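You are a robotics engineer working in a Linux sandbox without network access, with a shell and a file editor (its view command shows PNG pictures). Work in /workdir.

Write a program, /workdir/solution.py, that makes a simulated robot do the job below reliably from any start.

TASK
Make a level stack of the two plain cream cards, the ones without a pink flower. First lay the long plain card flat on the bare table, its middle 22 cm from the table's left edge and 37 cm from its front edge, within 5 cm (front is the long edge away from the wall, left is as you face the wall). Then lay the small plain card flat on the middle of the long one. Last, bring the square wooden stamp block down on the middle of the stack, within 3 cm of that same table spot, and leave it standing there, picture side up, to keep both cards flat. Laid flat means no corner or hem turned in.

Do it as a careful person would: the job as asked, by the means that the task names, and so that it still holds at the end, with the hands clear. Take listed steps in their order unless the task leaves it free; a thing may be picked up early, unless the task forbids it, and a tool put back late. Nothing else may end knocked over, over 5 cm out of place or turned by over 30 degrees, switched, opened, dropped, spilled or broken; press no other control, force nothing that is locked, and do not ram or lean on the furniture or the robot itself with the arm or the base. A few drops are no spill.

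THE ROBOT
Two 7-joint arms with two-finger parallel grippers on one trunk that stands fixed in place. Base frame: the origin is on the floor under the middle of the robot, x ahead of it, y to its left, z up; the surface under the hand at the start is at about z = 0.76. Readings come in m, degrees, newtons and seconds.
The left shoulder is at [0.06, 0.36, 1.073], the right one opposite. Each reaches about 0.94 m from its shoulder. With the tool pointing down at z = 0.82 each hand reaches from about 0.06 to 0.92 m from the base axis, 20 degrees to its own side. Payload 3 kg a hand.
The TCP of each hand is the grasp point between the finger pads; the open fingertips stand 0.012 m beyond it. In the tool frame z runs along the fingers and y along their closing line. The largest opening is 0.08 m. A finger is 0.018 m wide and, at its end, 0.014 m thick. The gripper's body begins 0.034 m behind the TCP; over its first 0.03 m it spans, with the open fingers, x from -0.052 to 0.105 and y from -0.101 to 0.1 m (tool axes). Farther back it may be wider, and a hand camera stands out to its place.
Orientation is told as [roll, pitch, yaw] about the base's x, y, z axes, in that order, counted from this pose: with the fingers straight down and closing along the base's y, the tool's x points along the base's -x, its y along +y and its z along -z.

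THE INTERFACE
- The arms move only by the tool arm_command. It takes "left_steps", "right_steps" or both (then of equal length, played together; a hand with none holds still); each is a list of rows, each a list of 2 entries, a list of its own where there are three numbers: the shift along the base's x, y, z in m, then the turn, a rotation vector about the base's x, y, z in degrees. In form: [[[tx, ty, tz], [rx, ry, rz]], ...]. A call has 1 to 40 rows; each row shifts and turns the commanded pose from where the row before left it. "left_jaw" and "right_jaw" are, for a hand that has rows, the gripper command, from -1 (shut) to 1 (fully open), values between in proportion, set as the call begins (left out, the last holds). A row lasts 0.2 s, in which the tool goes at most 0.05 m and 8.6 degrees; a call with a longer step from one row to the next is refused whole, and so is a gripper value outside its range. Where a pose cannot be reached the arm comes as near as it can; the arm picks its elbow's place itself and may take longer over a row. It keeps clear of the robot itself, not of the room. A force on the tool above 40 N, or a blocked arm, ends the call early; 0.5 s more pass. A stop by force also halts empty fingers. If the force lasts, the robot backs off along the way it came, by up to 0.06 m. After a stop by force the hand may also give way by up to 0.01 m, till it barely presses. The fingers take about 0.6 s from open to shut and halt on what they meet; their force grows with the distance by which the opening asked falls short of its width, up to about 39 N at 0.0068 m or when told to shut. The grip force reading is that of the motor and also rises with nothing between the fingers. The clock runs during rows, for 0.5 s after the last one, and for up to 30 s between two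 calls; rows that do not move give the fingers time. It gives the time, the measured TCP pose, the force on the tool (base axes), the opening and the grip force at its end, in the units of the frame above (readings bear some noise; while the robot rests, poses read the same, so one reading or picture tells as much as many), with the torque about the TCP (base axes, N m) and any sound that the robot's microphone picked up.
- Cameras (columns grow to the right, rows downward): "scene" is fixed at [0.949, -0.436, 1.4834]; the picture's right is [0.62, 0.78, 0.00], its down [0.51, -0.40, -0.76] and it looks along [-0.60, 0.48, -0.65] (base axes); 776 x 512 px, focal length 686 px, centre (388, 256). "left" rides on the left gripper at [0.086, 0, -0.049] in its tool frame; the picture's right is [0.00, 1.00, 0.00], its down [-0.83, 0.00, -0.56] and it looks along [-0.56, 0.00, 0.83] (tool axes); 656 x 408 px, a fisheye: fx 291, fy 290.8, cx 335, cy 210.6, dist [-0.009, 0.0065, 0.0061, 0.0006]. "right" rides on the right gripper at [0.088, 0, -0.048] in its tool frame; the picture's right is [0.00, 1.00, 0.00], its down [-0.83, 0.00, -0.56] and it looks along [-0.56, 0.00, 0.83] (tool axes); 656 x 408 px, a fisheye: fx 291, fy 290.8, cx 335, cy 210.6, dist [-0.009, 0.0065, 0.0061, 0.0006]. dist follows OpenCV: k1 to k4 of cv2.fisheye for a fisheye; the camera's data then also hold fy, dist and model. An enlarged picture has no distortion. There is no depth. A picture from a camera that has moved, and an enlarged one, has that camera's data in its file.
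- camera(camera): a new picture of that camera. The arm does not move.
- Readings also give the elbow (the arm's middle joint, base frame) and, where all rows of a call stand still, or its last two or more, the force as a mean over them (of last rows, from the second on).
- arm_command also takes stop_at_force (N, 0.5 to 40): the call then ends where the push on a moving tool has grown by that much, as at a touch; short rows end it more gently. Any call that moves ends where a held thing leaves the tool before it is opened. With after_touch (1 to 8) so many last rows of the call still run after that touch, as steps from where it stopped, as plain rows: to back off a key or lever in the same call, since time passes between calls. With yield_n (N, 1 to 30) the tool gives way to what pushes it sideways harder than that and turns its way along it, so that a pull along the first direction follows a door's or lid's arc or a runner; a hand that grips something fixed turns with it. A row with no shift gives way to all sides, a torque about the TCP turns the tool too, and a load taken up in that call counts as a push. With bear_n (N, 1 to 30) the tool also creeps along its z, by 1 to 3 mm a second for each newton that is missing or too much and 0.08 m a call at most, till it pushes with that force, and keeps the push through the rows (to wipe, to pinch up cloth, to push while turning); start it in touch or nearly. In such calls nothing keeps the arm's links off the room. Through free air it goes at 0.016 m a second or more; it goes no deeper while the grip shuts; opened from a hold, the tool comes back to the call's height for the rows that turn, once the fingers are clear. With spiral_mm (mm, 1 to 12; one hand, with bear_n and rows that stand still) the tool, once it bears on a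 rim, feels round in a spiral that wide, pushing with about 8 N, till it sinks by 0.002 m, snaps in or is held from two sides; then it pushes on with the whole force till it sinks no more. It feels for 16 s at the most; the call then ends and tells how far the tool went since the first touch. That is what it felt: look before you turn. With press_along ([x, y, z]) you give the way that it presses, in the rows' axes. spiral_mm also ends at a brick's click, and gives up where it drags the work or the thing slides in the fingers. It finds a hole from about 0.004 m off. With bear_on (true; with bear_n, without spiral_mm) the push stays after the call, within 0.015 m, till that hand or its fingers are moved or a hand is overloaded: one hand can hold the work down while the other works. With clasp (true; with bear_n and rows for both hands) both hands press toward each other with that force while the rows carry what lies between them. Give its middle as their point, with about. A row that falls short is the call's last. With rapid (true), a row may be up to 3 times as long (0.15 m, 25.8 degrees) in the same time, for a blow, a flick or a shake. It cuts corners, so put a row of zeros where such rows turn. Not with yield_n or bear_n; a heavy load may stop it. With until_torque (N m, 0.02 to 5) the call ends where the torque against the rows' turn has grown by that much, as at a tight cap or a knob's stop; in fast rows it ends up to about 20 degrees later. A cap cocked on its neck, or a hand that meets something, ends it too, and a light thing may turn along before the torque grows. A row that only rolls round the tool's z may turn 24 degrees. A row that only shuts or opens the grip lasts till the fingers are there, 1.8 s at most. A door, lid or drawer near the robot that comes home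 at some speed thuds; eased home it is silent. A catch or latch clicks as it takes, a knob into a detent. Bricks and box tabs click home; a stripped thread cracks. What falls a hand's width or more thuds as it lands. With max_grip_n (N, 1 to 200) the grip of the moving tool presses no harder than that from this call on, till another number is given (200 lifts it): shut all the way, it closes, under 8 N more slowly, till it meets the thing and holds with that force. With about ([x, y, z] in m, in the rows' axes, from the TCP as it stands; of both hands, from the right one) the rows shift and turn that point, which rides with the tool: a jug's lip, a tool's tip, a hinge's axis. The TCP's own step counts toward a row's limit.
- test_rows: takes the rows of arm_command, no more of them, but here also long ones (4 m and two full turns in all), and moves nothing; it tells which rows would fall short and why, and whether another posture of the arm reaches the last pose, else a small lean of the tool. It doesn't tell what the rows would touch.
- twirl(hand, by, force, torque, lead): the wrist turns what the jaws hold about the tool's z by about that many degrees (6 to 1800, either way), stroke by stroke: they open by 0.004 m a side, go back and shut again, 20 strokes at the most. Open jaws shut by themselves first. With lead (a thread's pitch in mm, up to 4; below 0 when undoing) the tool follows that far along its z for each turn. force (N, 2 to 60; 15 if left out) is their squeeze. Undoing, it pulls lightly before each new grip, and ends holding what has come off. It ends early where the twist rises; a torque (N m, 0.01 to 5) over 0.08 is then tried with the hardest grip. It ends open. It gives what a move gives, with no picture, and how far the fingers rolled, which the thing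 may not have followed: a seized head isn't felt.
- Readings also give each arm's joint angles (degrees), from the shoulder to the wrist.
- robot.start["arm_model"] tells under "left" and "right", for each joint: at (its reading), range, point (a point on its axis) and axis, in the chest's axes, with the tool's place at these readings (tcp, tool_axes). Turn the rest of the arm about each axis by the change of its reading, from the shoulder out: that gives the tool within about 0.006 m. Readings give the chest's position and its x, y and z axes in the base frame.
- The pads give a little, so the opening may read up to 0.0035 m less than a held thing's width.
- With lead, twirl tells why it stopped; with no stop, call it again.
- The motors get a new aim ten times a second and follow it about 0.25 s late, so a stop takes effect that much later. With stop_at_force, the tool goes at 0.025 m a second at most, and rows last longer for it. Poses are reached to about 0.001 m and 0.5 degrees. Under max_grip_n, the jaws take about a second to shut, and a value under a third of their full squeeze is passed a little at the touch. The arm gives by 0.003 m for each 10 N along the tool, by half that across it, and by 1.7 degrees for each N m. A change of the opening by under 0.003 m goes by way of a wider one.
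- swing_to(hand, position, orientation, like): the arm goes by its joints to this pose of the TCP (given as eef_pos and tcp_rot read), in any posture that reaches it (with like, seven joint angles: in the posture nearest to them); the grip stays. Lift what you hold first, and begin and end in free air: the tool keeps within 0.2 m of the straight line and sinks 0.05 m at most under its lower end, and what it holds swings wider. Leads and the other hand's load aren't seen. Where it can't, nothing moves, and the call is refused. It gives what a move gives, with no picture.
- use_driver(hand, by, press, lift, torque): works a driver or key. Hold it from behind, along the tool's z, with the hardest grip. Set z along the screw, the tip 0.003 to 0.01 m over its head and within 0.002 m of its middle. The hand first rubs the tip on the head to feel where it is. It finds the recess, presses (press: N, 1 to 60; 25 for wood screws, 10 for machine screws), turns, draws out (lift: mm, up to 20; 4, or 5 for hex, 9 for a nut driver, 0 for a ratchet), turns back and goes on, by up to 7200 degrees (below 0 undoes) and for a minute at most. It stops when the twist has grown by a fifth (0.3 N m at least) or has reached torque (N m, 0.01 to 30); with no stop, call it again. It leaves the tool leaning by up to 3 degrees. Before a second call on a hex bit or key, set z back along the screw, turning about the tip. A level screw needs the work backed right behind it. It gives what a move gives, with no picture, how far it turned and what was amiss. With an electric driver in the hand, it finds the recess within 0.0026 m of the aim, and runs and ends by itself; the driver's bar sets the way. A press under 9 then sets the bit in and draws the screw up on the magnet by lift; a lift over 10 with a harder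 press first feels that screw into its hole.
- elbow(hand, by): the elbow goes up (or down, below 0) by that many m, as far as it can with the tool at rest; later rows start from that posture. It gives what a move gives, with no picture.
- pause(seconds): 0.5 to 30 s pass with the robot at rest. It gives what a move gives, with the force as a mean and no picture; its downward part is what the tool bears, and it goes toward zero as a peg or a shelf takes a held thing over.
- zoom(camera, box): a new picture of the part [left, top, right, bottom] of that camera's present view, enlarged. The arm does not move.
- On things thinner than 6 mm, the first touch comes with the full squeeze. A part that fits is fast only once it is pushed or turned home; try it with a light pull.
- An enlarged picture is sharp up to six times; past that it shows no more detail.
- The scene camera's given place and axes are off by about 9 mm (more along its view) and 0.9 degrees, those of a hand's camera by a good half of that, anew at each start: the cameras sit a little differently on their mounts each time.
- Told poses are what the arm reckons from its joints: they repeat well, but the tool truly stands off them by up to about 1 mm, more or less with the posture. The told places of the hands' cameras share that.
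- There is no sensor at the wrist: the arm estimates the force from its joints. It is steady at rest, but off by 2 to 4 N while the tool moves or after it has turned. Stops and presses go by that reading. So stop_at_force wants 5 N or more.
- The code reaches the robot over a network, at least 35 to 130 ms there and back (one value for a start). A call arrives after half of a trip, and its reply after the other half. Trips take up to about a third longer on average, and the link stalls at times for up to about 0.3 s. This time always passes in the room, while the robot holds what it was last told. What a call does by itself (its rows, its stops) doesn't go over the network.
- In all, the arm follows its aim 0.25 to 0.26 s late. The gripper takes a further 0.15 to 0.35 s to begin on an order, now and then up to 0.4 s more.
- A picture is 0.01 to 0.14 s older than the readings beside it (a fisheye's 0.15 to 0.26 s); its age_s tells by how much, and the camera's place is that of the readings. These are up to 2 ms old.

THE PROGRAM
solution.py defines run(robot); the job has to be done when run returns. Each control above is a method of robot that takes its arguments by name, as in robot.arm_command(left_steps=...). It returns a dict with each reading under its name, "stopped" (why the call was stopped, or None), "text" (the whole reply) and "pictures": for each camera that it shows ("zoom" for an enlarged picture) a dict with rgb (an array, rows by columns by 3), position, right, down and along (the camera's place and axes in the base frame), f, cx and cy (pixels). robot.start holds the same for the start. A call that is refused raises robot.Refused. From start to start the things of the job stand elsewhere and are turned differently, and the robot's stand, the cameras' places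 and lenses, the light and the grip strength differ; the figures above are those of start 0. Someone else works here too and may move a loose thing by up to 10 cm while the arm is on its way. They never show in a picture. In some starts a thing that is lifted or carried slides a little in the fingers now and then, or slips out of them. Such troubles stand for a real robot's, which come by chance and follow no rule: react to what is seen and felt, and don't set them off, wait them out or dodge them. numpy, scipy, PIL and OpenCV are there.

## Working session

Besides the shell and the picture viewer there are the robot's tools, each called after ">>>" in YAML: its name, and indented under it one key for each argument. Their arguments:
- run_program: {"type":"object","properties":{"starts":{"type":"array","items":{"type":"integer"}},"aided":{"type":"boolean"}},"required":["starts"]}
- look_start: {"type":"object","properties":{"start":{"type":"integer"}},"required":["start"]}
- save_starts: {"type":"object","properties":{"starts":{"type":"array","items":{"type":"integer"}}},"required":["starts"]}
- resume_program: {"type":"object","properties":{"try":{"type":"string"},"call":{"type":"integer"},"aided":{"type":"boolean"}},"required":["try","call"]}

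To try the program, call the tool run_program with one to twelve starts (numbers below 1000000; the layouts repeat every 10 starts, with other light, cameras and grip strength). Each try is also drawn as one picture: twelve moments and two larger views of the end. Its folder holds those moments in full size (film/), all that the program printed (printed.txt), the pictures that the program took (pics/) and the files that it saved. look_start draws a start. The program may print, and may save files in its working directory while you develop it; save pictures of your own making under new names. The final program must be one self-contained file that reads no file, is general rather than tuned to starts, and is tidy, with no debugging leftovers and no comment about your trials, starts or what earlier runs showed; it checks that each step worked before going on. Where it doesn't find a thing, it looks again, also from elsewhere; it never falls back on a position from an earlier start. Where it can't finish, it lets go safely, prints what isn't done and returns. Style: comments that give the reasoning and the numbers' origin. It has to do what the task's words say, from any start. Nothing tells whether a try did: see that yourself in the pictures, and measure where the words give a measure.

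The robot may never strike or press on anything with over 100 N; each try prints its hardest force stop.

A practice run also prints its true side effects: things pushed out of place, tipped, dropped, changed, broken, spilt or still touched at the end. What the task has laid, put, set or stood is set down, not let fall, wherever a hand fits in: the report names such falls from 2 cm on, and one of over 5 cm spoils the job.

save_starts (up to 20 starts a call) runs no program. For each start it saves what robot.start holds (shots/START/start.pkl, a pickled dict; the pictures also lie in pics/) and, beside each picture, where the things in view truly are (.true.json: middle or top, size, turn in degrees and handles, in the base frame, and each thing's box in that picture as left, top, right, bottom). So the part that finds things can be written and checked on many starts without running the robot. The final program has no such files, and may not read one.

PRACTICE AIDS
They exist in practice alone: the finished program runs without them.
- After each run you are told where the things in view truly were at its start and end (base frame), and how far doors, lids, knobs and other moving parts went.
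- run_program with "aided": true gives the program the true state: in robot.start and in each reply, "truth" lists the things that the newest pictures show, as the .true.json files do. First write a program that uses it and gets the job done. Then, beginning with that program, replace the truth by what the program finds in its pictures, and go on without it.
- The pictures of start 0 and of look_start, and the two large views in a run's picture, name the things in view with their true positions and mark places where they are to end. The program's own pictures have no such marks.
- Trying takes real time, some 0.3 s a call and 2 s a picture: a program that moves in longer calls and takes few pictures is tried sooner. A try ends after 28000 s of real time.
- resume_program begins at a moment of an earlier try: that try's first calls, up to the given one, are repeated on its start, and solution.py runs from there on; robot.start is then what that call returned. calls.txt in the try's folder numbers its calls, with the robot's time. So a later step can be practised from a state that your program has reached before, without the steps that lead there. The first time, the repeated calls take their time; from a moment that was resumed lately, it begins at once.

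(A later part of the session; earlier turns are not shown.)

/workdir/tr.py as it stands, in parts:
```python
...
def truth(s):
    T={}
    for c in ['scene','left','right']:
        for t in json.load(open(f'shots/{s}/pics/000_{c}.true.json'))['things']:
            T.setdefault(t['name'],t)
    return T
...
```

View /tmp/m0.png

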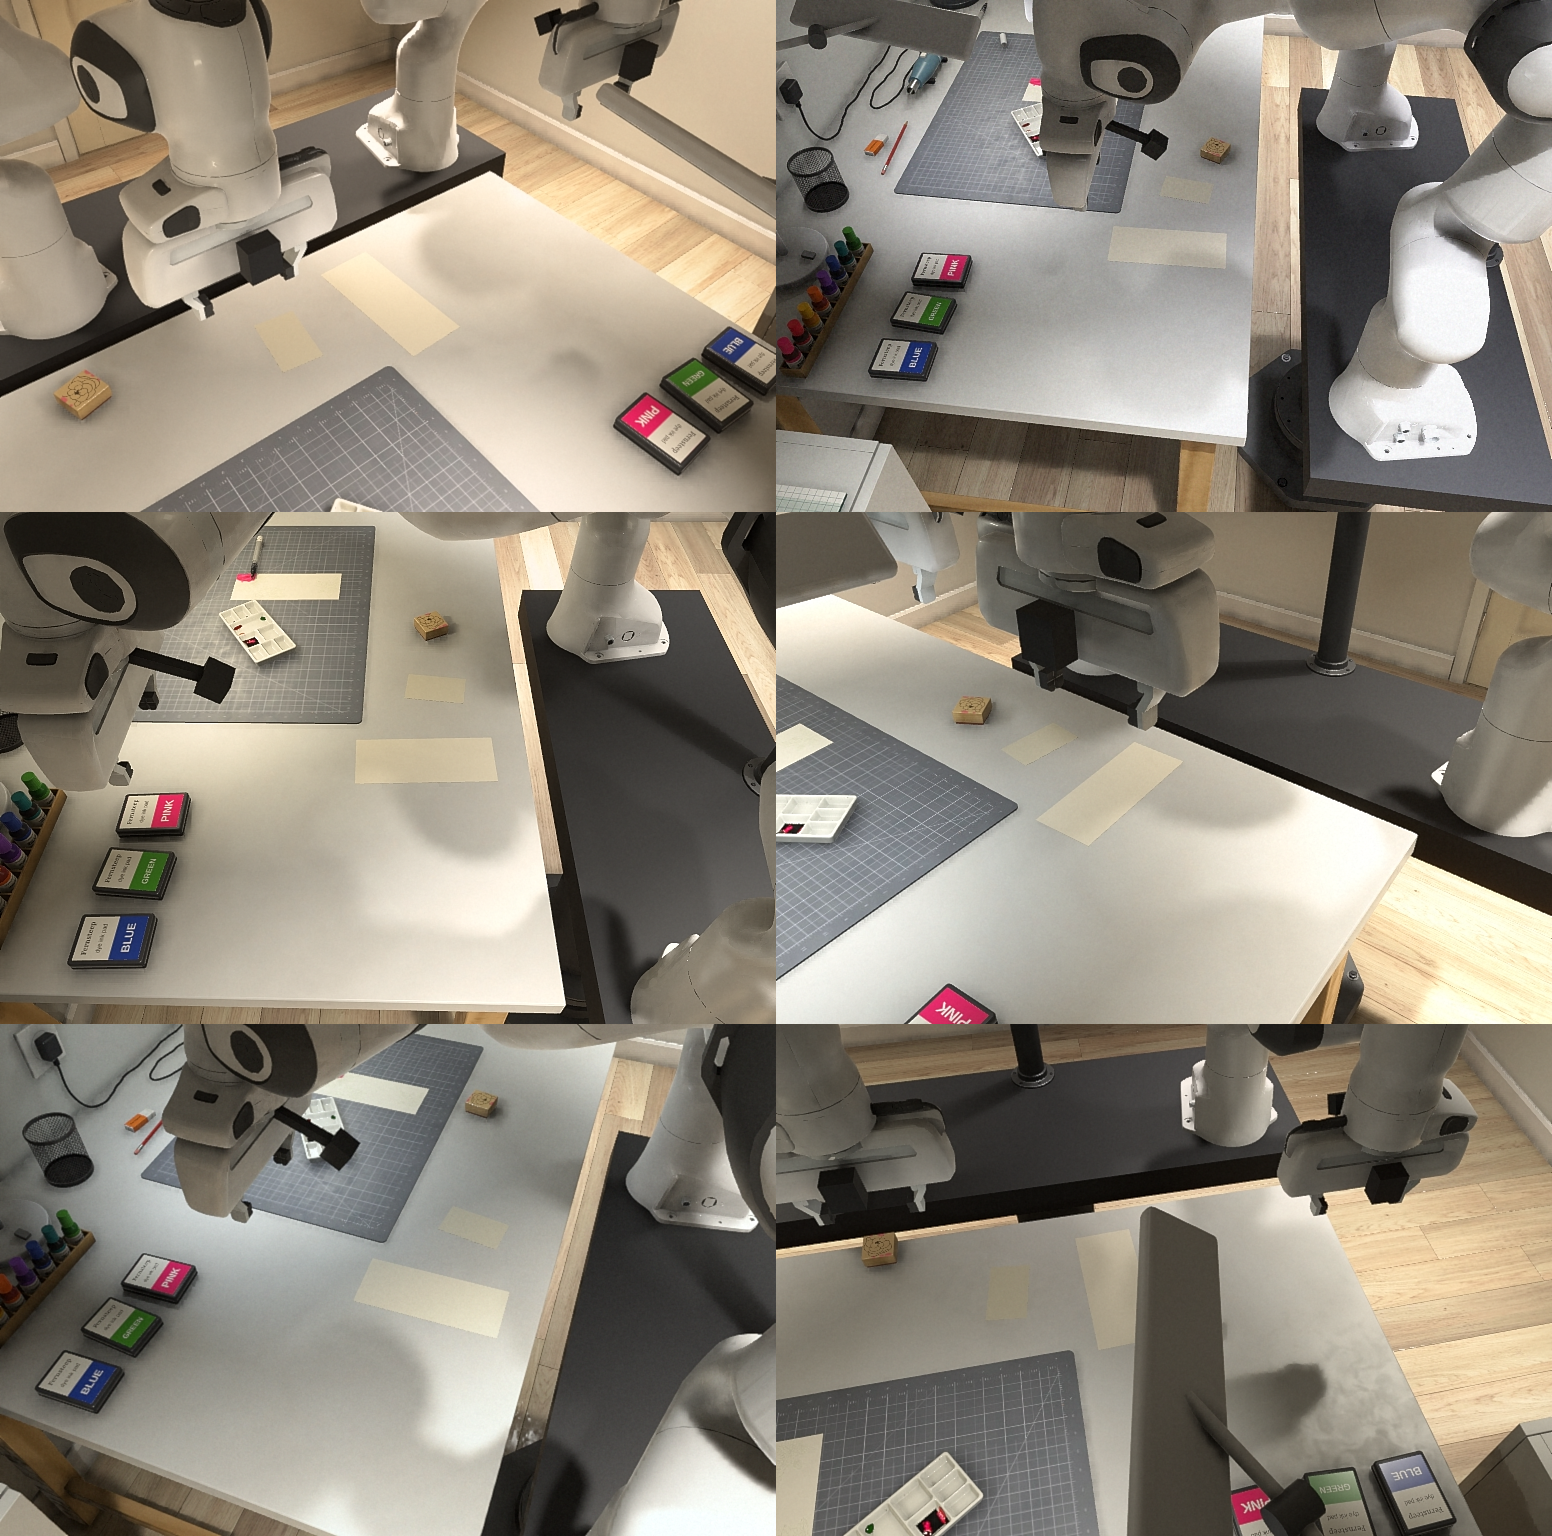

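View /tmp/m1.png

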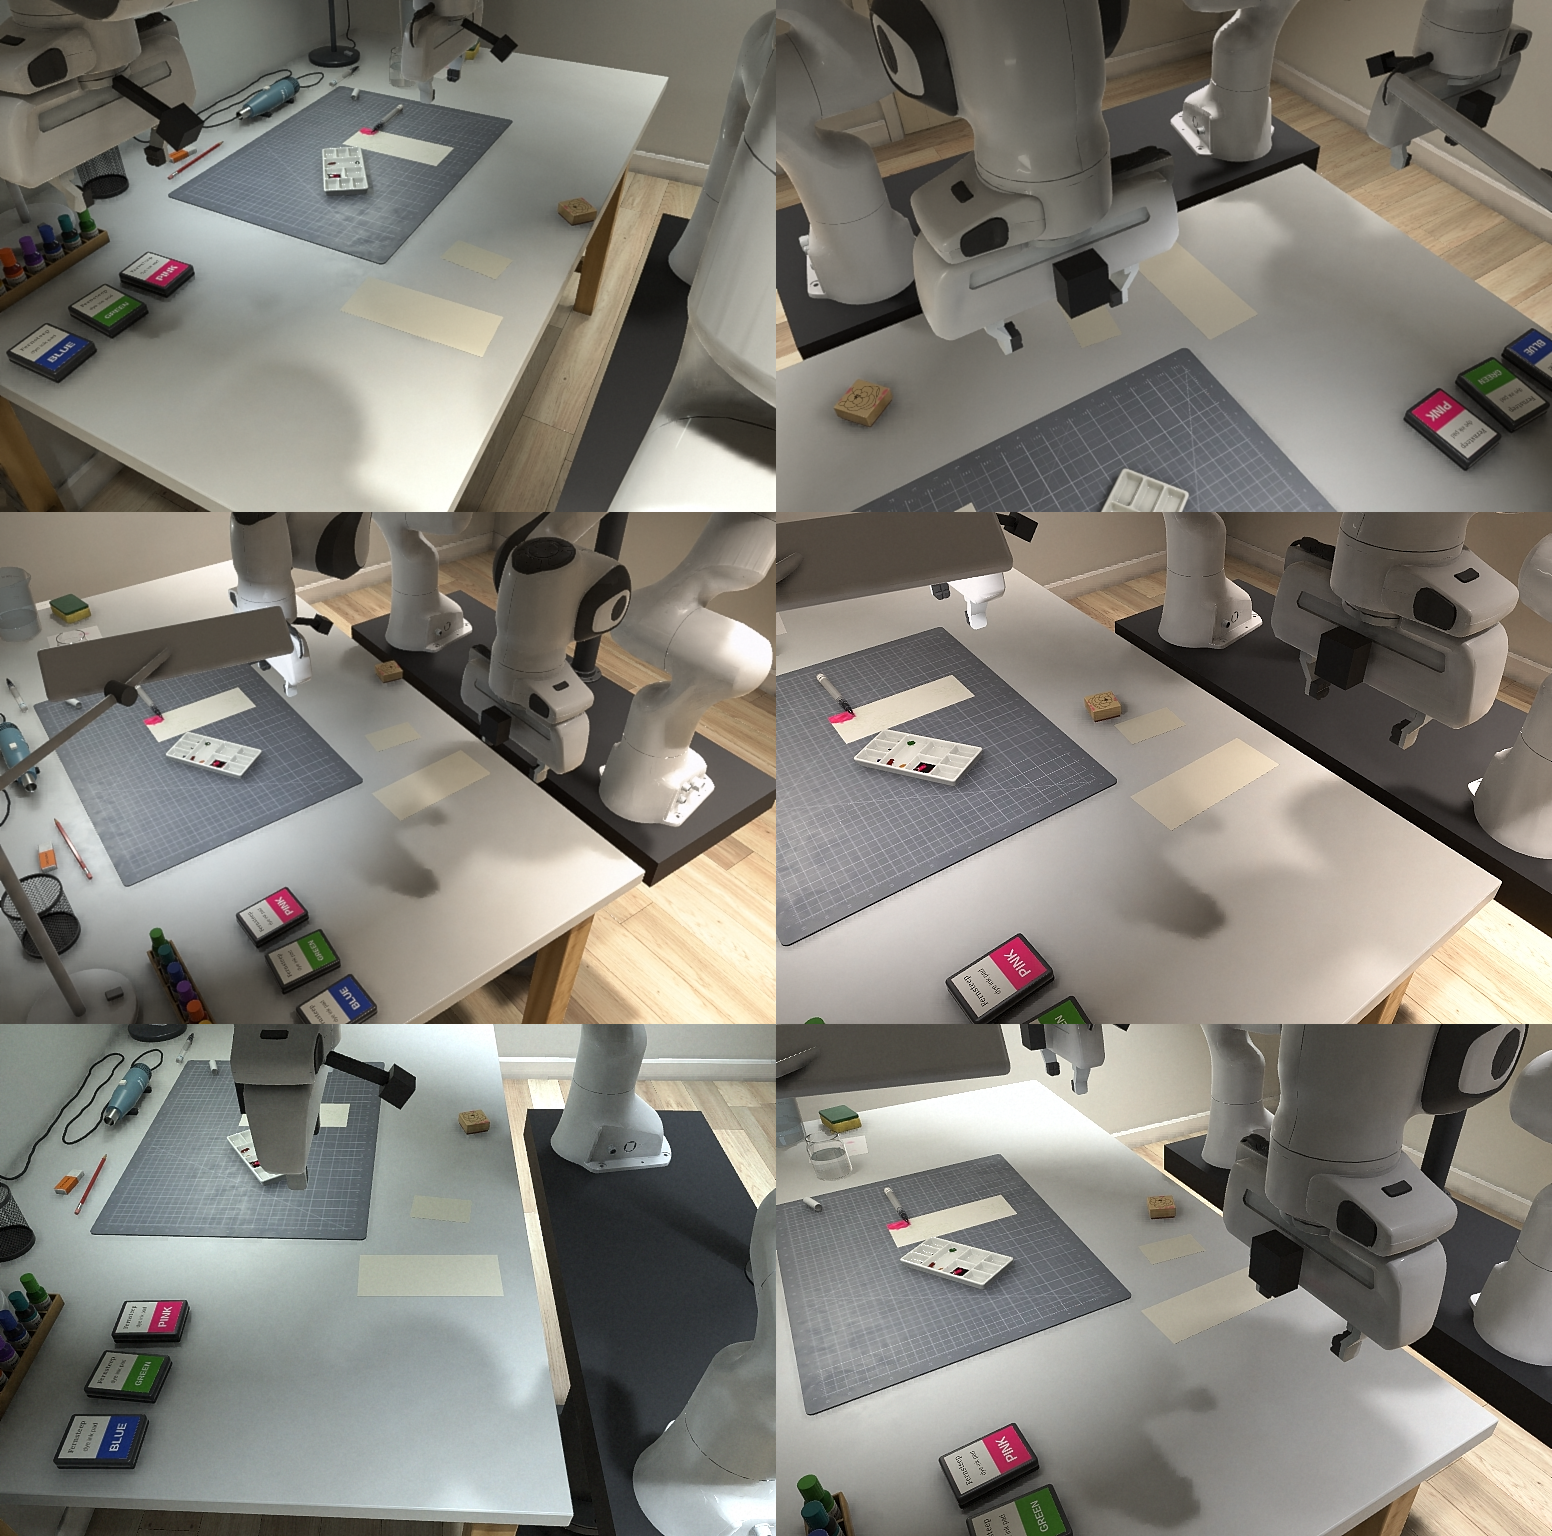

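```bash
cd /workdir; mkdir -p dev; cat > dev/lib.py <<'E'
import numpy as np, cv2
from scipy.spatial.transform import Rotation as Rot
from PIL import Image

def rot(rpy): return Rot.from_euler('xyz', rpy, degrees=True)

class Bot:
    def __init__(s, robot):
        s.r = robot; s.last = robot.start; s.truth = {}
        s.cmd = {}
        s.take(robot.start)
    def take(s, rep):
        for t in rep.get('truth', []) or []:
            s.truth[t['name']] = t
        s.last = {**s.last, **rep}
        return rep
    def pos(s, h): return np.array(s.last[h + '_eef_pos'])
    def ori(s, h): return rot(s.last[h + '_tcp_rot'])
    def rows(s, h, p, rpy, v=0.045, w=8):
        d = np.array(p) - s.pos(h)
        rv = (rot(rpy) * s.ori(h).inv()).as_rotvec(degrees=True) if rpy is not None else np.zeros(3)
        n = int(max(1, np.ceil(np.linalg.norm(d) / v), np.ceil(np.linalg.norm(rv) / w)))
        return [[(d / n).tolist(), (rv / n).tolist()]] * n
    def go(s, h, p, rpy=None, jaw=None, v=0.045, w=8, **kw):
        a = {h + '_steps': s.rows(h, p, rpy, v, w)}
        if jaw is not None: a[h + '_jaw'] = jaw
        return s.rep(h, s.r.arm_command(**a, **kw))
    def cmdrows(s, h, rows, jaw=None, **kw):
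        a = {h + '_steps': rows}
        if jaw is not None: a[h + '_jaw'] = jaw
        return s.rep(h, s.r.arm_command(**a, **kw))
    def rep(s, h, r):
        s.take(r)
        print(f"t={r['t']:.1f} {h} p={r[h+'_eef_pos']} r={r[h+'_tcp_rot']} F={r[h+'_contact_force']} T={r[h+'_torque']} w={r[h+'_width']} g={r[h+'_finger_force']} stop={r['stopped']}")
        return r
    def cam(s, c): return s.take(s.r.camera(camera=c))['pictures'][c]
    def zoomat(s, p, half=60, c='scene'):
        k = s.r.start['pictures']['scene'] if 'scene' in s.r.start.get('pictures',{}) else s.scene
        d = np.array(p) - k['position']
        u = k['cx'] + k['f'] * d @ k['right'] / (d @ k['along']); v = k['cy'] + k['f'] * d @ k['down'] / (d @ k['along'])
        return s.take(s.r.zoom(camera=c, box=[int(max(0,u - half * 1.5)), int(max(0,v - half)), int(min(776,u + half * 1.5)), int(min(512,v + half))]))
    def show(s, *names):
        for n in names:
            t = s.truth.get(n); print('   TRUE', {k: v for k, v in t.items() if k not in ('box', 'corners')})
def jaw(w): return float(np.clip(w / 0.04 - 1, -1, 1))
STILL = [[0, 0, 0], [0, 0, 0]]
E
cat > dev/e1.py <<'E'
def run(robot):
    b = Bot(robot)
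    print(robot.start['truth'][:2])
    S='paper offcut'
    c = np.array(b.truth[S]['centre'])
    h='right'
    r=b.go(h,[c[0],c[1],1.0],[0,0,0]); print(r['text']); print(r.keys(), r['pictures'].keys())
    b.cam(h)
    b.go(h,[c[0],c[1],0.80],[0,0,-7],jaw=jaw(0.03))
    b.cam(h)
    b.go(h,[c[0],c[1],0.76],None,v=0.004,stop_at_force=5)
    b.zoomat(c); b.show(S)
    r=b.cmdrows(h,[STILL]*8,bear_n=6); print(r['text'])
    for w in (0.02,0.01,0.0):
        r=b.cmdrows(h,[STILL]*6,jaw=jaw(w),bear_n=6)
        b.zoomat(c); b.cam(h); b.show(S)
    b.go(h,b.pos(h)+[0,0,0.05],v=0.01)
    b.zoomat(c); b.cam(h); b.show(S)
    b.go(h,b.pos(h)+[0,0,-0.045],v=0.01)
    b.cmdrows(h,[STILL]*6,jaw=1)
    b.go(h,b.pos(h)+[0,0,0.1])
    b.zoomat(c); b.cam(h); b.show(S)
E
cat dev/lib.py dev/e1.py > solution.py
```

```text
(no output)
```

>>> run_program:
  starts: [9]
  aided: true

```text
start 9: the program ran to its end; ended at 30 s after 24 calls; force stops 0; side effects: none; picture: runs/002_start9/film.png
truly, at the start (base frame, m): blank card middle [0.37, 0.03, 0.76], its own corners [[0.261, 0.07, 0.76], [0.264, -0.018, 0.76], [0.479, -0.01, 0.76], [0.476, 0.078, 0.76]], 100% lying open; table left side top [0.58, 0.18, 0.76], turned -90.0 degrees; paper offcut middle [0.35, -0.13, 0.76], its own corners [[0.304, -0.094, 0.76], [0.297, -0.154, 0.76], [0.396, -0.166, 0.76], [0.403, -0.106, 0.76]], 100% lying open; rose rubber stamp middle [0.389, -0.207, 0.771], turned -15.0 degrees; white lamp head middle [0.796, 0.034, 1.188], turned to -0.0 degrees (shut 0.0, open 35.0); porcelain palette middle [0.679, -0.265, 0.771], turned -55.0 degrees; cutting mat middle [0.701, -0.35, 0.761], turned -90.0 degrees; stamped flower card middle [0.643, -0.421, 0.763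], its own corners [[0.535, -0.378, 0.763], [0.536, -0.467, 0.763], [0.752, -0.465, 0.763], [0.751, -0.376, 0.763]], 100% lying open; pink ink pad lid middle [0.762, 0.145, 0.774], turned -87.0 degrees; pink ink pad middle [0.762, 0.145, 0.767], turned -87.0 degrees; blue ink pad lid middle [0.762, 0.335, 0.774], turned -88.0 degrees; green ink pad lid middle [0.762, 0.24, 0.774], turned -94.0 degrees; blue ink pad middle [0.762, 0.335, 0.767], turned -88.0 degrees; green ink pad middle [0.762, 0.24, 0.767], turned -94.0 degrees; water brush head middle [0.719, -0.471, 0.77], turned -178.0 degrees
truly, at the end (base frame, m): blank card middle [0.37, 0.03, 0.76], its own corners [[0.261, 0.07, 0.76], [0.264, -0.018, 0.76], [0.479, -0.01, 0.76], [0.476, 0.078, 0.76]], 100% lying open; table left side top [0.58, 0.18, 0.76], turned -90.0 degrees; paper offcut middle [0.349, -0.134, 0.76], its own corners [[0.303, -0.098, 0.76], [0.296, -0.158, 0.76], [0.395, -0.169, 0.76], [0.402, -0.11, 0.76]], 100% lying open; rose rubber stamp middle [0.389, -0.207, 0.771], turned -15.0 degrees; porcelain palette middle [0.679, -0.265, 0.771], turned -55.0 degrees; blue ink pad lid middle [0.762, 0.335, 0.774], turned -88.0 degrees; green ink pad lid middle [0.762, 0.24, 0.774], turned -94.0 degrees; stamped flower card middle [0.643, -0.421, 0.763], its own corners [[0.535, -0.378, 0.763], [0.536, -0.467, 0.763], [0.752, -0.465, 0.763], [0.751, -0.376, 0.763]], 100% lying open; cutting mat middle [0.701, -0.35, 0.761], turned -90.0 degrees; blue ink pad middle [0.762, 0.335, 0.767], turned -88.0 degrees; green ink pad middle [0.762, 0.24, 0.767], turned -94.0 degrees; pink ink pad lid middle [0.762, 0.145, 0.774], turned -87.0 degrees
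truly, parts that move: white lamp head turns from 0 (shut) to 35 (open) degrees: -0 at the start, -0 to -0 on the way, -0 at the end
: [4.9, -27.6, 5.6, 148.9, 3.0, 58.6, 8.4]
left_elbow: [-0.0139, 0.358, 1.391]
right_eef_pos: [0.35, -0.1302, 0.7732]
right_tcp_rot: [0.0, 0.0, -6.9]
right_contact_force: [0.1, -0.1, 1.1]
right_mean force: [-0.22, -1.02, 5.97]
right_torque: [0.03, -0.11, -0.17]
right_width: 0.0296
right_finger_force: 0.0
right_joint angles: [27.9, 15.9, 6.3, 158.6, -17.2, 5.9, 58.0]
right_elbow: [0.2021, -0.2742, 1.3541]
right joints allow a turn about the tool's z of: [120.0, -310.0]
chest position: [0.0001, -0.0001, 1.0732]
chest axes: [[1.0, 0.0, 0.0001], [0.0, 1.0, 0.0], [-0.0001, 0.0, 1.0]]
t=12.4 right p=[0.3491, -0.1305, 0.7731] r=[0.0, 0.0, -6.9] F=[-0.3, -0.2, 1.3] T=[-0.03, -0.07, -0.12] w=0.0195 g=0.1 stop=None
   TRUE {'name': 'paper offcut', 'centre': [0.349, -0.134, 0.76], 'top_z': 0.76, 'own_corners': [[0.303, -0.098, 0.76], [0.296, -0.158, 0.76], [0.395, -0.17, 0.76], [0.402, -0.11, 0.76]], 'lies_open': 1.0}
t=14.8 right p=[0.3493, -0.1303, 0.7731] r=[0.0, 0.0, -7.0] F=[-2.9, -2.8, 9.5] T=[0.05, -0.1, 0.0] w=0.0094 g=1.0 stop=None
   TRUE {'name': 'paper offcut', 'centre': [0.349, -0.134, 0.76], 'top_z': 0.76, 'own_corners': [[0.303, -0.098, 0.76], [0.296, -0.158, 0.76], [0.395, -0.17, 0.76], [0.402, -0.11, 0.76]], 'lies_open': 1.0}
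t=21.7 right p=[0.3487, -0.1301, 0.7731] r=[0.0, 0.0, -7.0] F=[0.3, -0.2, 6.5] T=[-0.09, -0.17, 0.03] w=0.0 g=0.5 stop=None
   TRUE {'name': 'paper offcut', 'centre': [0.349, -0.134, 0.76], 'top_z': 0.76, 'own_corners': [[0.303, -0.098, 0.76], [0.296, -0.158, 0.76], [0.395, -0.169, 0.76], [0.402, -0.11, 0.76]], 'lies_open': 1.0}
t=23.7 right p=[0.349, -0.1302, 0.8209] r=[0.0, 0.0, -7.0] F=[1.4, -1.2, -0.9] T=[0.11, 0.05, -0.01] w=0.0 g=0.0 stop=None
   TRUE {'name': 'paper offcut', 'centre': [0.349, -0.134, 0.76], 'top_z': 0.76, 'own_corners': [[0.303, -0.098, 0.76], [0.296, -0.158, 0.76], [0.395, -0.169, 0.76], [0.402, -0.11, 0.76]], 'lies_open': 1.0}
t=25.6 right p=[0.3493, -0.1298, 0.7761] r=[0.0, 0.0, -6.9] F=[-0.7, -0.8, -0.4] T=[0.06, -0.21, -0.05] w=0.0 g=0.1 stop=None
t=28.2 right p=[0.3493, -0.1301, 0.7761] r=[0.0, 0.0, -6.9] F=[-1.2, -0.9, -0.9] T=[0.09, -0.22, -0.03] w=0.08 g=0.0 stop=None
t=29.4 right p=[0.3484, -0.1301, 0.8765] r=[0.1, -0.1, -7.0] F=[-1.3, -1.9, -2.6] T=[0.17, -0.22, -0.2] w=0.08 g=0.1 stop=None
   TRUE {'name': 'paper offcut', 'centre': [0.349, -0.134, 0.76], 'top_z': 0.76, 'own_corners': [[0.303, -0.098, 0.76], [0.296, -0.158, 0.76], [0.395, -0.169, 0.76], [0.402, -0.11, 0.76]], 'lies_open': 1.0}
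```

```bash
cd /workdir; ls runs/002_start9 runs/002_start9/*/; head -60 runs/002_start9/printed.txt | cut -c1-300; cat runs/002_start9/calls.txt | cut -c1-150
cat > dev/mont.py <<'E'
import sys,glob
from PIL import Image,ImageDraw
def mont(files,out,cols=3,w=520):
    ims=[Image.open(f).convert('RGB') for f in files]
    ims=[i.resize((w,int(i.height*w/i.width))) for i in ims]
    h=max(i.height for i in ims); rows=(len(ims)+cols-1)//cols
    M=Image.new('RGB',(w*cols,h*rows))
    for k,(i,f) in enumerate(zip(ims,files)):
        ImageDraw.Draw(i).text((3,3),'/'.join(f.split('/')[-3:]),fill=(255,0,0))
        M.paste(i,((k%cols)*w,(k//cols)*h))
    M.save(out)
if __name__=='__main__':
    cols=int(sys.argv[1]); w=int(sys.argv[2])
    mont(sys.argv[3:],'/tmp/m.png',cols,w)
E
python3 dev/mont.py 3 520 $(ls runs/002_start9/pics/*.png | tail -n +4)
```

```text
runs/002_start9:
calls.txt
film
film.png
pics
printed.txt
solution.py

runs/002_start9/film/:
00_0s.png
01_0s.png
02_5s.png
03_5s.png
04_12s.png
05_12s.png
06_22s.png
07_22s.png
08_28s.png
09_28s.png
10_30s.png
11_30s.png

runs/002_start9/pics/:
000_left.json
000_left.png
000_right.json
000_right.png
000_scene.json
000_scene.png
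002_right.json
002_right.png
005_right.json
005_right.png
007_zoom.json
007_zoom.png
011_zoom.json
011_zoom.png
012_right.json
012_right.png
014_zoom.json
014_zoom.png
015_right.json
015_right.png
018_zoom.json
018_zoom.png
019_right.json
019_right.png
021_zoom.json
021_zoom.png
022_right.json
022_right.png
027_zoom.json
027_zoom.png
028_right.json
028_right.png
[{'name': 'blank card', 'centre': [0.37, 0.03, 0.76], 'corners': [[0.479, -0.01, 0.76], [0.476, 0.078, 0.76], [0.261, 0.07, 0.76], [0.264, -0.018, 0.76]], 'top_z': 0.76, 'own_corners': [[0.261, 0.07, 0.76], [0.264, -0.018, 0.76], [0.479, -0.01, 0.76], [0.476, 0.078, 0.76]], 'lies_open': 1.0}, {'name
t=2.8 right p=[0.3503, -0.1299, 1.0001] r=[0.0, 0.0, 0.0] F=[0.0, 0.0, 1.2] T=[0.1, 0.09, 0.06] w=0.08 g=0.0 stop=None
t: 2.8
left_eef_pos: [0.4394, 0.288, 1.0544]
left_tcp_rot: [0.0, 0.0, 0.1]
left_contact_force: [-0.3, 0.8, -1.4]
left_torque: [-0.19, -0.03, -0.01]
left_width: 0.08
left_finger_force: 0.0
left_joint angles: [4.9, -27.6, 5.6, 148.9, 3.0, 58.6, 8.4]
left_elbow: [-0.0139, 0.358, 1.391]
right_eef_pos: [0.3503, -0.1299, 1.0001]
right_tcp_rot: [0.0, 0.0, 0.0]
right_contact_force: [0.0, 0.0, 1.2]
right_torque: [0.1, 0.09, 0.06]
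right_width: 0.08
right_finger_force: 0.0
right_joint angles: [26.3, -26.4, 12.5, 156.2, 7.2, 49.9, 32.8]
right_elbow: [-0.0089, -0.374, 1.3919]
right joints allow a turn about the tool's z of: [130.0, -290.0]
chest position: [0.0001, -0.0001, 1.0732]
chest axes: [[1.0, 0.0, 0.0001], [0.0, 1.0, 0.0], [-0.0001, 0.0, 1.0]]
dict_keys(['stopped', 'text', 't', 'left_eef_pos', 'left_tcp_rot', 'left_contact_force', 'left_torque', 'left_width', 'left_finger_force', 'left_joint angles', 'left_elbow', 'right_eef_pos', 'right_tcp_rot', 'right_contact_force', 'right_torque', 'right_width', 'right_finger_force', 'right_joint ang
t=5.2 right p=[0.3498, -0.1303, 0.8] r=[0.0, 0.0, -6.9] F=[0.3, 0.8, 0.2] T=[0.06, 0.18, 0.15] w=0.0296 g=0.0 stop=None
t=7.8 right p=[0.35, -0.1302, 0.7733] r=[0.0, 0.0, -6.9] F=[2.0, -0.4, -0.2] T=[-0.06, 0.07, -0.13] w=0.0296 g=0.1 stop=stopped in row 9 (right hand): the force on the tool changed by as much as was asked; the commanded pose now lies on the row's line, as far along as the tool got
   TRUE {'name': 'paper offcut', 'centre': [0.35, -0.13, 0.76], 'top_z': 0.76, 'own_corners': [[0.304, -0.094, 0.76], [0.297, -0.154, 0.76], [0.396, -0.166, 0.76], [0.404, -0.106, 0.76]], 'lies_open': 1.0}
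t=10.2 right p=[0.35, -0.1302, 0.7732] r=[0.0, 0.0, -6.9] F=[0.1, -0.1, 1.1] T=[0.03, -0.11, -0.17] w=0.0296 g=0.0 stop=None
t: 10.2
left_eef_pos: [0.4393, 0.288, 1.0544]
left_tcp_rot: [0.0, 0.0, 0.1]
left_contact_force: [-0.9, 0.9, -0.7]
left_mean force: [-0.7, 1.3, -0.78]
left_torque: [-0.01, 0.0, 0.12]
left_width: 0.08
left_finger_force: 0.0
left_joint angles: [4.9, -27.6, 5.6, 148.9, 3.0, 58.6, 8.4]
left_elbow: [-0.0139, 0.358, 1.391]
right_eef_pos: [0.35, -0.1302, 0.7732]
right_tcp_rot: [0.0, 0.0, -6.9]
right_contact_force: [0.1, -0.1, 1.1]
right_mean force: [-0.22, -1.02, 5.97]
right_torque: [0.03, -0.11, -0.17]
right_width: 0.0296
right_finger_force: 0.0
right_joint angles: [27.9, 15.9, 6.3, 158.6, -17.2, 5.9, 58.0]
right_elbow: [0.2021, -0.2742, 1.3541]
right joints allow a turn about the tool's z of: [120.0, -310.0]
chest position: [0.0001, -0.0001, 1.0732]
chest axes: [[1.0, 0.0, 0.0001], [0.0, 1.0, 0.0], [-0.0001, 0.0, 1.0]]
t=12.4 right p=[0.3491, -0.1305, 0.7731] r=[0.0, 0.0, -6.9] F=[-0.3, -0.2, 1.3] T=[-0.03, -0.07, -0.12] w=0.0195 g=0.1 stop=None
   TRUE {'name': 'paper offcut', 'centre': [0.349, -0.134, 0.76], 'top_z': 0.76, 'own_corners': [[0.303, -0.098, 0.76], [0.296, -0.158, 0.76], [0.395, -0.17, 0.76], [0.402, -0.11, 0.76]], 'lies_open': 1.0}
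t=14.8 right p=[0.3493, -0.1303, 0.7731] r=[0.0, 0.0, -7.0] F=[-2.9, -2.8, 9.5] T=[0.05, -0.1, 0.0] w=0.0094 g=1.0 stop=None
   TRUE {'name': 'paper offcut', 'centre': [0.349, -0.134, 0.76], 'top_z': 0.76, 'own_corners': [[0.303, -0.098, 0.76], [0.296, -0.158, 0.76], [0.395, -0.17, 0.76], [0.402, -0.11, 0.76]], 'lies_open': 1.0}
t=21.7 right p=[0.3487, -0.1301, 0.7731] r=[0.0, 0.0, -7.0] F=[0.3, -0.2, 6.5] T=[-0.09, -0.17, 0.03] w=0.0 g=0.5 stop=None
   TRUE {'name': 'paper offcut', 'centre': [0.349, -0.134, 0.76], 'top_z': 0.76, 'own_corners': [[0.303, -0.098, 0.76], [0.296, -0.158, 0.76], [0.395, -0.169, 0.76], [0.402, -0.11, 0.76]], 'lies_open': 1.0}
t=23.7 right p=[0.349, -0.1302, 0.8209] r=[0.0, 0.0, -7.0] F=[1.4, -1.2, -0.9] T=[0.11, 0.05, -0.01] w=0.0 g=0.0 stop=None
   TRUE {'name': 'paper offcut', 'centre': [0.349, -0.134, 0.76], 'top_z': 0.76, 'own_corners': [[0.303, -0.098, 0.76], [0.296, -0.158, 0.76], [0.395, -0.169, 0.76], [0.402, -0.11, 0.76]], 'lies_open': 1.0}
t=25.6 right p=[0.3493, -0.1298, 0.7761] r=[0.0, 0.0, -6.9] F=[-0.7, -0.8, -0.4] T=[0.06, -0.21, -0.05] w=0.0 g=0.1 stop=None
t=28.2 right p=[0.3493, -0.1301, 0.7761] r=[0.0, 0.0, -6.9] F=[-1.2, -0.9, -0.9] T=[0.09, -0.22, -0.03] w=0.08 g=0.0 stop=None
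t=29.4 right p=[0.3484, -0.1301, 0.8765] r=[0.1, -0.1, -7.0] F=[-1.3, -1.9, -2.6] T=[0.17, -0.22, -0.2] w=0.08 g=0.1 stop=None
1 2.8 s arm_command
2 2.9 s camera
3 5.2 s arm_command
4 5.3 s camera
5 7.8 s arm_command
6 7.9 s zoom
7 10.2 s arm_command
8 12.4 s arm_command
9 12.5 s zoom
10 12.6 s camera
11 14.8 s arm_command
12 14.9 s zoom
13 15.1 s camera
14 21.7 s arm_command
15 21.8 s zoom
16 21.9 s camera
17 23.7 s arm_command
18 23.8 s zoom
19 24.0 s camera
20 25.6 s arm_command
21 28.2 s arm_command
22 29.4 s arm_command
23 29.5 s zoom
24 29.6 s camera
```

View /tmp/m.png

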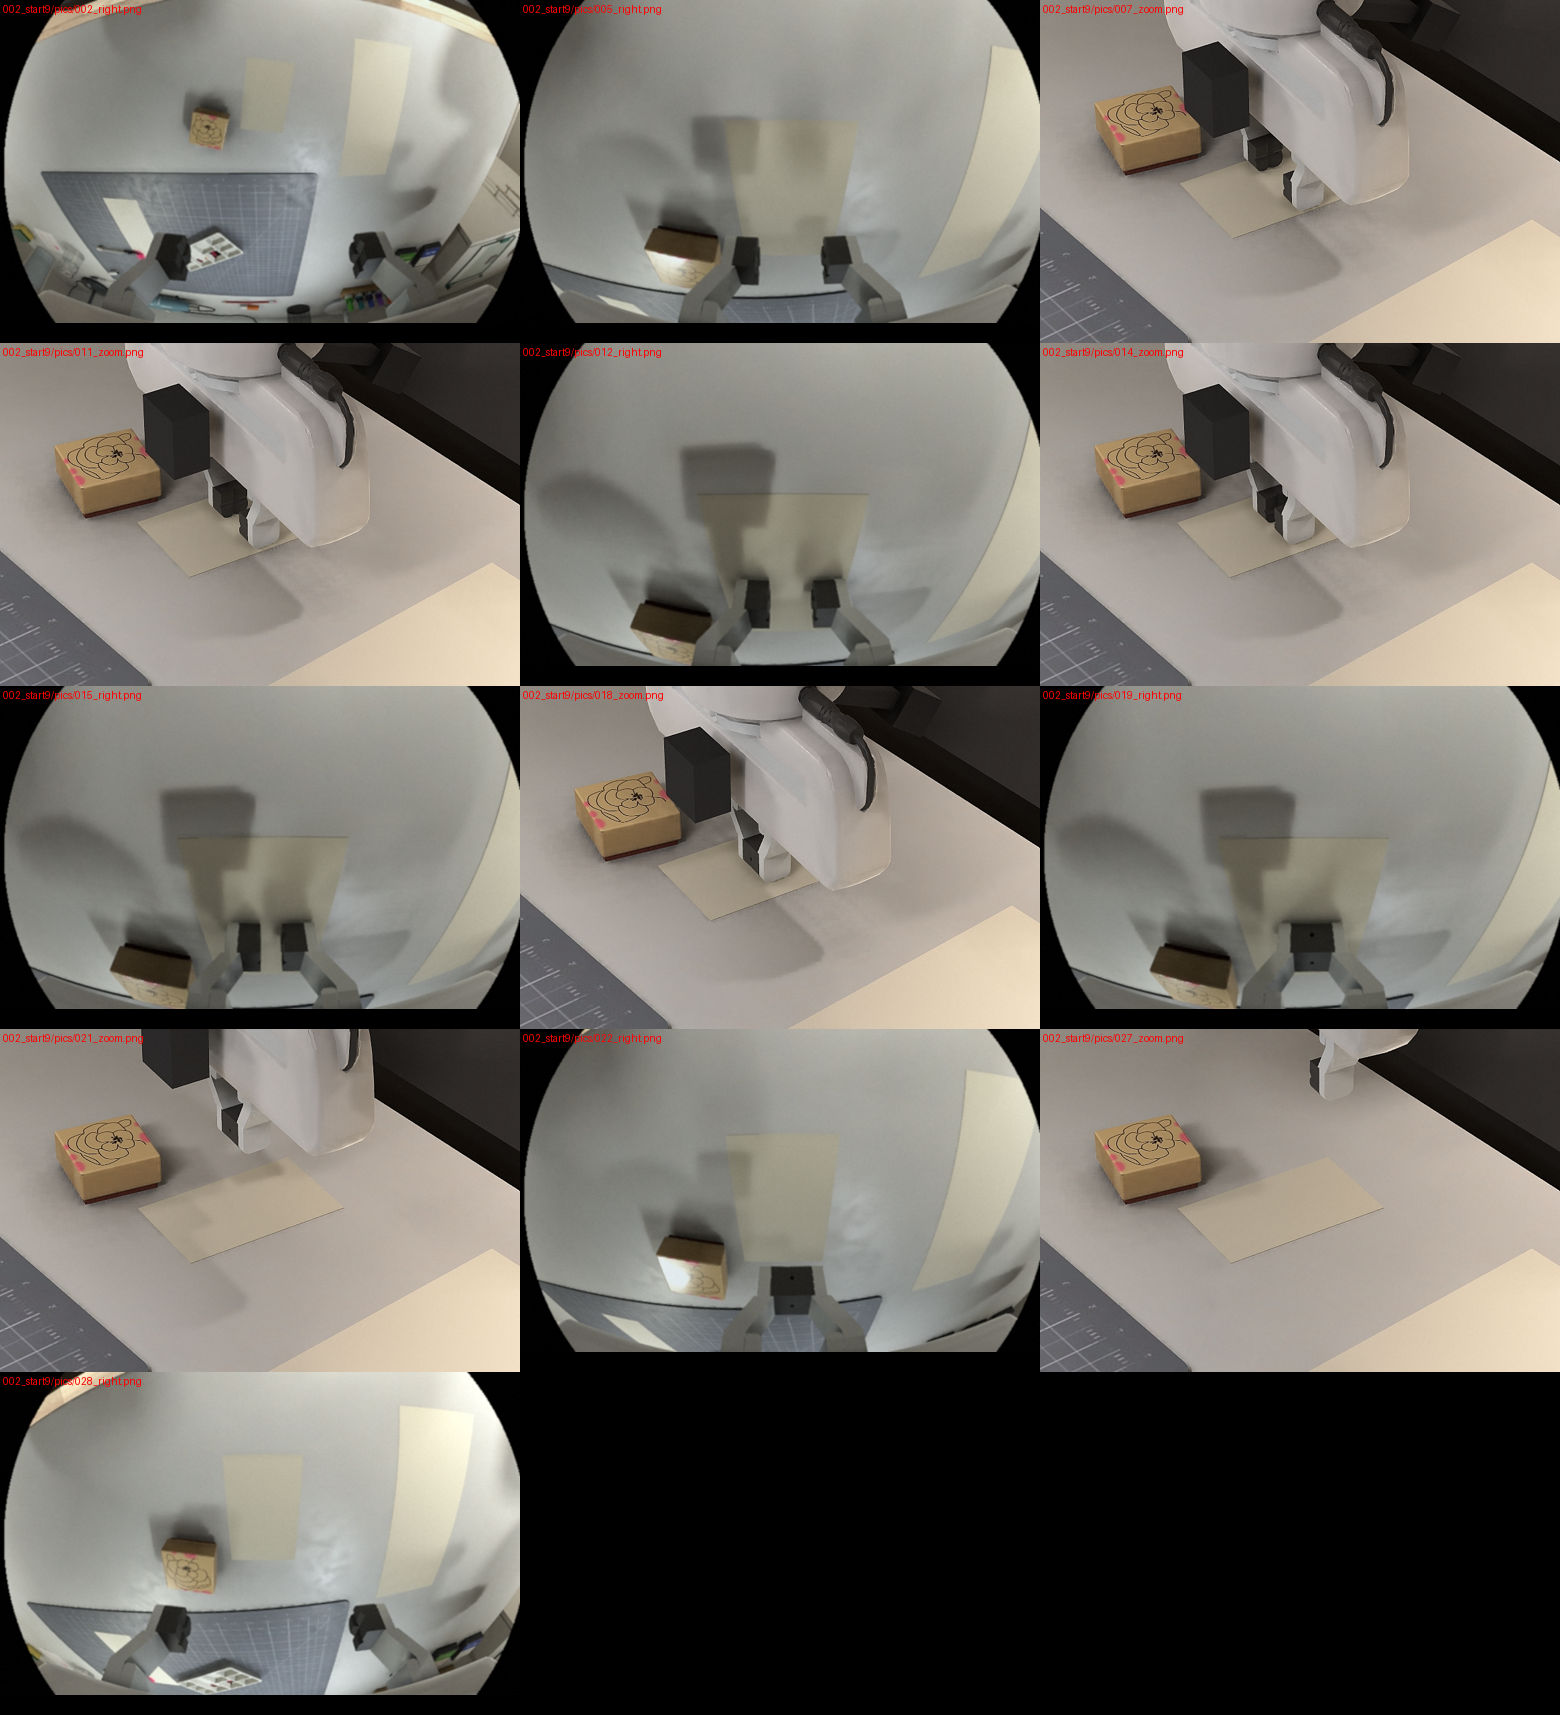

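```bash
cd /workdir; cat > dev/e2.py <<'E'
def cardpose(b,n):
    c=np.array(b.truth[n]['own_corners']); e=c[2]-c[1]+c[3]-c[0]
    return c.mean(0), np.degrees(np.arctan2(e[1],e[0]))
def run(robot):
    b = Bot(robot)
    S='paper offcut'
    h='right'
    b.go('left',[0.4,0.5,1.05])
    for name,dy,w0,ws,F in [('long',90,0.07,(0.06,0.05,0.04),12),('edge',0,0.075,(0.056,0.05,0.04),8)]:
        print('==',name)
        c,yaw=cardpose(b,S)
        b.go(h,[c[0],c[1],0.9],[0,0,yaw+dy],jaw=jaw(w0))
        b.go(h,[c[0],c[1],0.785],[0,0,yaw+dy])
        b.go(h,[c[0],c[1],0.76],None,v=0.003,stop_at_force=5)
        r=b.cmdrows(h,[STILL]*8,bear_n=F)
        for w in ws:
            r=b.cmdrows(h,[STILL]*6,jaw=jaw(w),bear_n=F)
            b.zoomat(c,40); b.show(S)
        b.cam(h)
        b.go(h,b.pos(h)+[0,0,0.03],v=0.01)
        b.zoomat(c,40); b.show(S)
        b.go(h,b.pos(h)+[0,0,-0.027],v=0.01)
        b.cmdrows(h,[STILL]*6,jaw=1)
        b.go(h,b.pos(h)+[0,0,0.1])
        b.zoomat(c,40); b.show(S)
E
cat dev/lib.py dev/e2.py > solution.py
```

```text
(no output)
```

>>> run_program:
  starts: [3]
  aided: true

```text
start 3: the program ran to its end; ended at 40 s after 35 calls; force stops 8, the hardest at 40 N; side effects: none; picture: runs/003_start3/film.png
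truly, at the start (base frame, m): blank card middle [0.37, -0.07, 0.76], its own corners [[0.261, -0.03, 0.76], [0.264, -0.118, 0.76], [0.479, -0.111, 0.76], [0.476, -0.022, 0.76]], 100% lying open; table left side top [0.58, 0.08, 0.76], turned -90.0 degrees; paper offcut middle [0.35, -0.23, 0.76], its own corners [[0.304, -0.194, 0.76], [0.297, -0.254, 0.76], [0.396, -0.266, 0.76], [0.403, -0.206, 0.76]], 100% lying open; rose rubber stamp middle [0.359, -0.367, 0.771], turned -149.0 degrees; white lamp head middle [0.796, -0.066, 1.188], turned to -0.0 degrees (shut 0.0, open 35.0); green ink pad lid middle [0.762, 0.14, 0.774], turned -94.0 degrees; porcelain palette middle [0.679, -0.366, 0.771], turned -55.0 degrees; pink ink pad lid middle [0.762, 0.045, 0.774], turned -87.0 degrees; green ink pad middle [0.762, 0.14, 0.767], turned -94.0 degrees; pink ink pad middle [0.762, 0.045, 0.767], turned -87.0 degrees; blue ink pad lid middle [0.762, 0.235, 0.774], turned -88.0 degrees; blue ink pad middle [0.762, 0.235, 0.767], turned -88.0 degrees; cutting mat middle [0.701, -0.45, 0.761], turned -90.0 degrees; purple ink cap middle [0.925, 0.128, 0.822], turned -88.0 degrees; blue ink cap middle [0.925, 0.094, 0.822], turned -97.0 degrees; orange ink cap middle [0.925, 0.162, 0.822], turned -85.0 degrees
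truly, at the end (base frame, m): blank card middle [0.37, -0.07, 0.76], its own corners [[0.261, -0.03, 0.76], [0.264, -0.118, 0.76], [0.479, -0.111, 0.76], [0.476, -0.022, 0.76]], 100% lying open; table left side top [0.58, 0.08, 0.76], turned -90.0 degrees; paper offcut middle [0.336, -0.23, 0.76], its own corners [[0.291, -0.193, 0.76], [0.283, -0.253, 0.76], [0.381, -0.267, 0.76], [0.389, -0.207, 0.76]], 100% lying open; rose rubber stamp middle [0.359, -0.367, 0.771], turned -149.0 degrees; porcelain palette middle [0.679, -0.366, 0.771], turned -55.0 degrees; stamped flower card middle [0.643, -0.522, 0.763], its own corners [[0.535, -0.478, 0.763], [0.536, -0.567, 0.763], [0.752, -0.565, 0.763], [0.751, -0.477, 0.763]], 100% lying open; cutting mat middle [0.701, -0.45, 0.761], turned -90.0 degrees
truly, parts that move: white lamp head turns from 0 (shut) to 35 (open) degrees: -0 at the start, -0 to -0 on the way, -0 at the end
0.0, -8.2] F=[0.0, 0.9, 8.7] T=[-0.1, -0.03, -0.18] w=0.0748 g=0.1 stop=None
t=29.7 right p=[0.3359, -0.2311, 0.7724] r=[0.0, 0.0, -8.2] F=[-0.4, 0.2, 0.3] T=[0.06, -0.02, -0.17] w=0.0563 g=2.5 stop=stopped in row 1 (right hand): the force on the tool passed its limit at 40 N (the readings are from after the stop); the commanded pose is now the measured one
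   TRUE {'name': 'paper offcut', 'centre': [0.336, -0.231, 0.766], 'top_z': 0.769, 'own_corners': [[0.291, -0.194, 0.764], [0.283, -0.253, 0.764], [0.381, -0.267, 0.764], [0.389, -0.208, 0.764]], 'lies_open': 1.0}
t=31.9 right p=[0.3355, -0.2308, 0.7725] r=[0.0, 0.1, -8.1] F=[-0.7, -1.1, -1.0] T=[0.19, -0.15, -0.22] w=0.0501 g=2.7 stop=stopped in row 5 (right hand): the force on the tool passed its limit at 40 N (the readings are from after the stop); the commanded pose is now the measured one
   TRUE {'name': 'paper offcut', 'centre': [0.336, -0.231, 0.768], 'top_z': 0.774, 'own_corners': [[0.291, -0.195, 0.765], [0.283, -0.253, 0.765], [0.38, -0.267, 0.766], [0.388, -0.208, 0.765]], 'lies_open': 0.96}
t=33.0 right p=[0.3359, -0.2305, 0.7726] r=[0.0, 0.1, -8.0] F=[0.1, -1.7, -0.9] T=[0.25, -0.17, -0.15] w=0.0409 g=2.8 stop=stopped in row 1 (right hand): the force on the tool passed its limit at 40 N (the readings are from after the stop); the commanded pose is now the measured one
   TRUE {'name': 'paper offcut', 'centre': [0.336, -0.23, 0.77], 'top_z': 0.779, 'own_corners': [[0.292, -0.195, 0.765], [0.284, -0.252, 0.765], [0.38, -0.265, 0.766], [0.388, -0.209, 0.765]], 'lies_open': 0.89}
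t=35.2 right p=[0.3359, -0.2308, 0.8022] r=[0.0, 0.0, -8.0] F=[-1.1, -0.6, -3.8] T=[0.16, -0.2, -0.23] w=0.0409 g=3.2 stop=None
   TRUE {'name': 'paper offcut', 'centre': [0.336, -0.231, 0.8], 'top_z': 0.808, 'own_corners': [[0.292, -0.195, 0.795], [0.284, -0.252, 0.795], [0.38, -0.266, 0.795], [0.387, -0.209, 0.795]], 'lies_open': 0.9}
t=36.5 right p=[0.3356, -0.2302, 0.7755] r=[0.0, 0.0, -8.0] F=[-0.2, 0.4, -1.7] T=[-0.06, -0.12, 0.02] w=0.0409 g=3.2 stop=None
t=38.6 right p=[0.3357, -0.2302, 0.7755] r=[0.0, 0.0, -8.0] F=[0.3, 0.5, -2.0] T=[-0.09, -0.06, 0.02] w=0.0801 g=0.2 stop=None
t=40.0 right p=[0.3356, -0.2303, 0.8749] r=[0.1, -0.1, -8.0] F=[-2.0, -0.8, -2.9] T=[0.02, -0.24, -0.21] w=0.0801 g=0.0 stop=None
   TRUE {'name': 'paper offcut', 'centre': [0.336, -0.23, 0.76], 'top_z': 0.76, 'own_corners': [[0.291, -0.193, 0.76], [0.283, -0.253, 0.76], [0.381, -0.267, 0.76], [0.389, -0.207, 0.76]], 'lies_open': 1.0}
```

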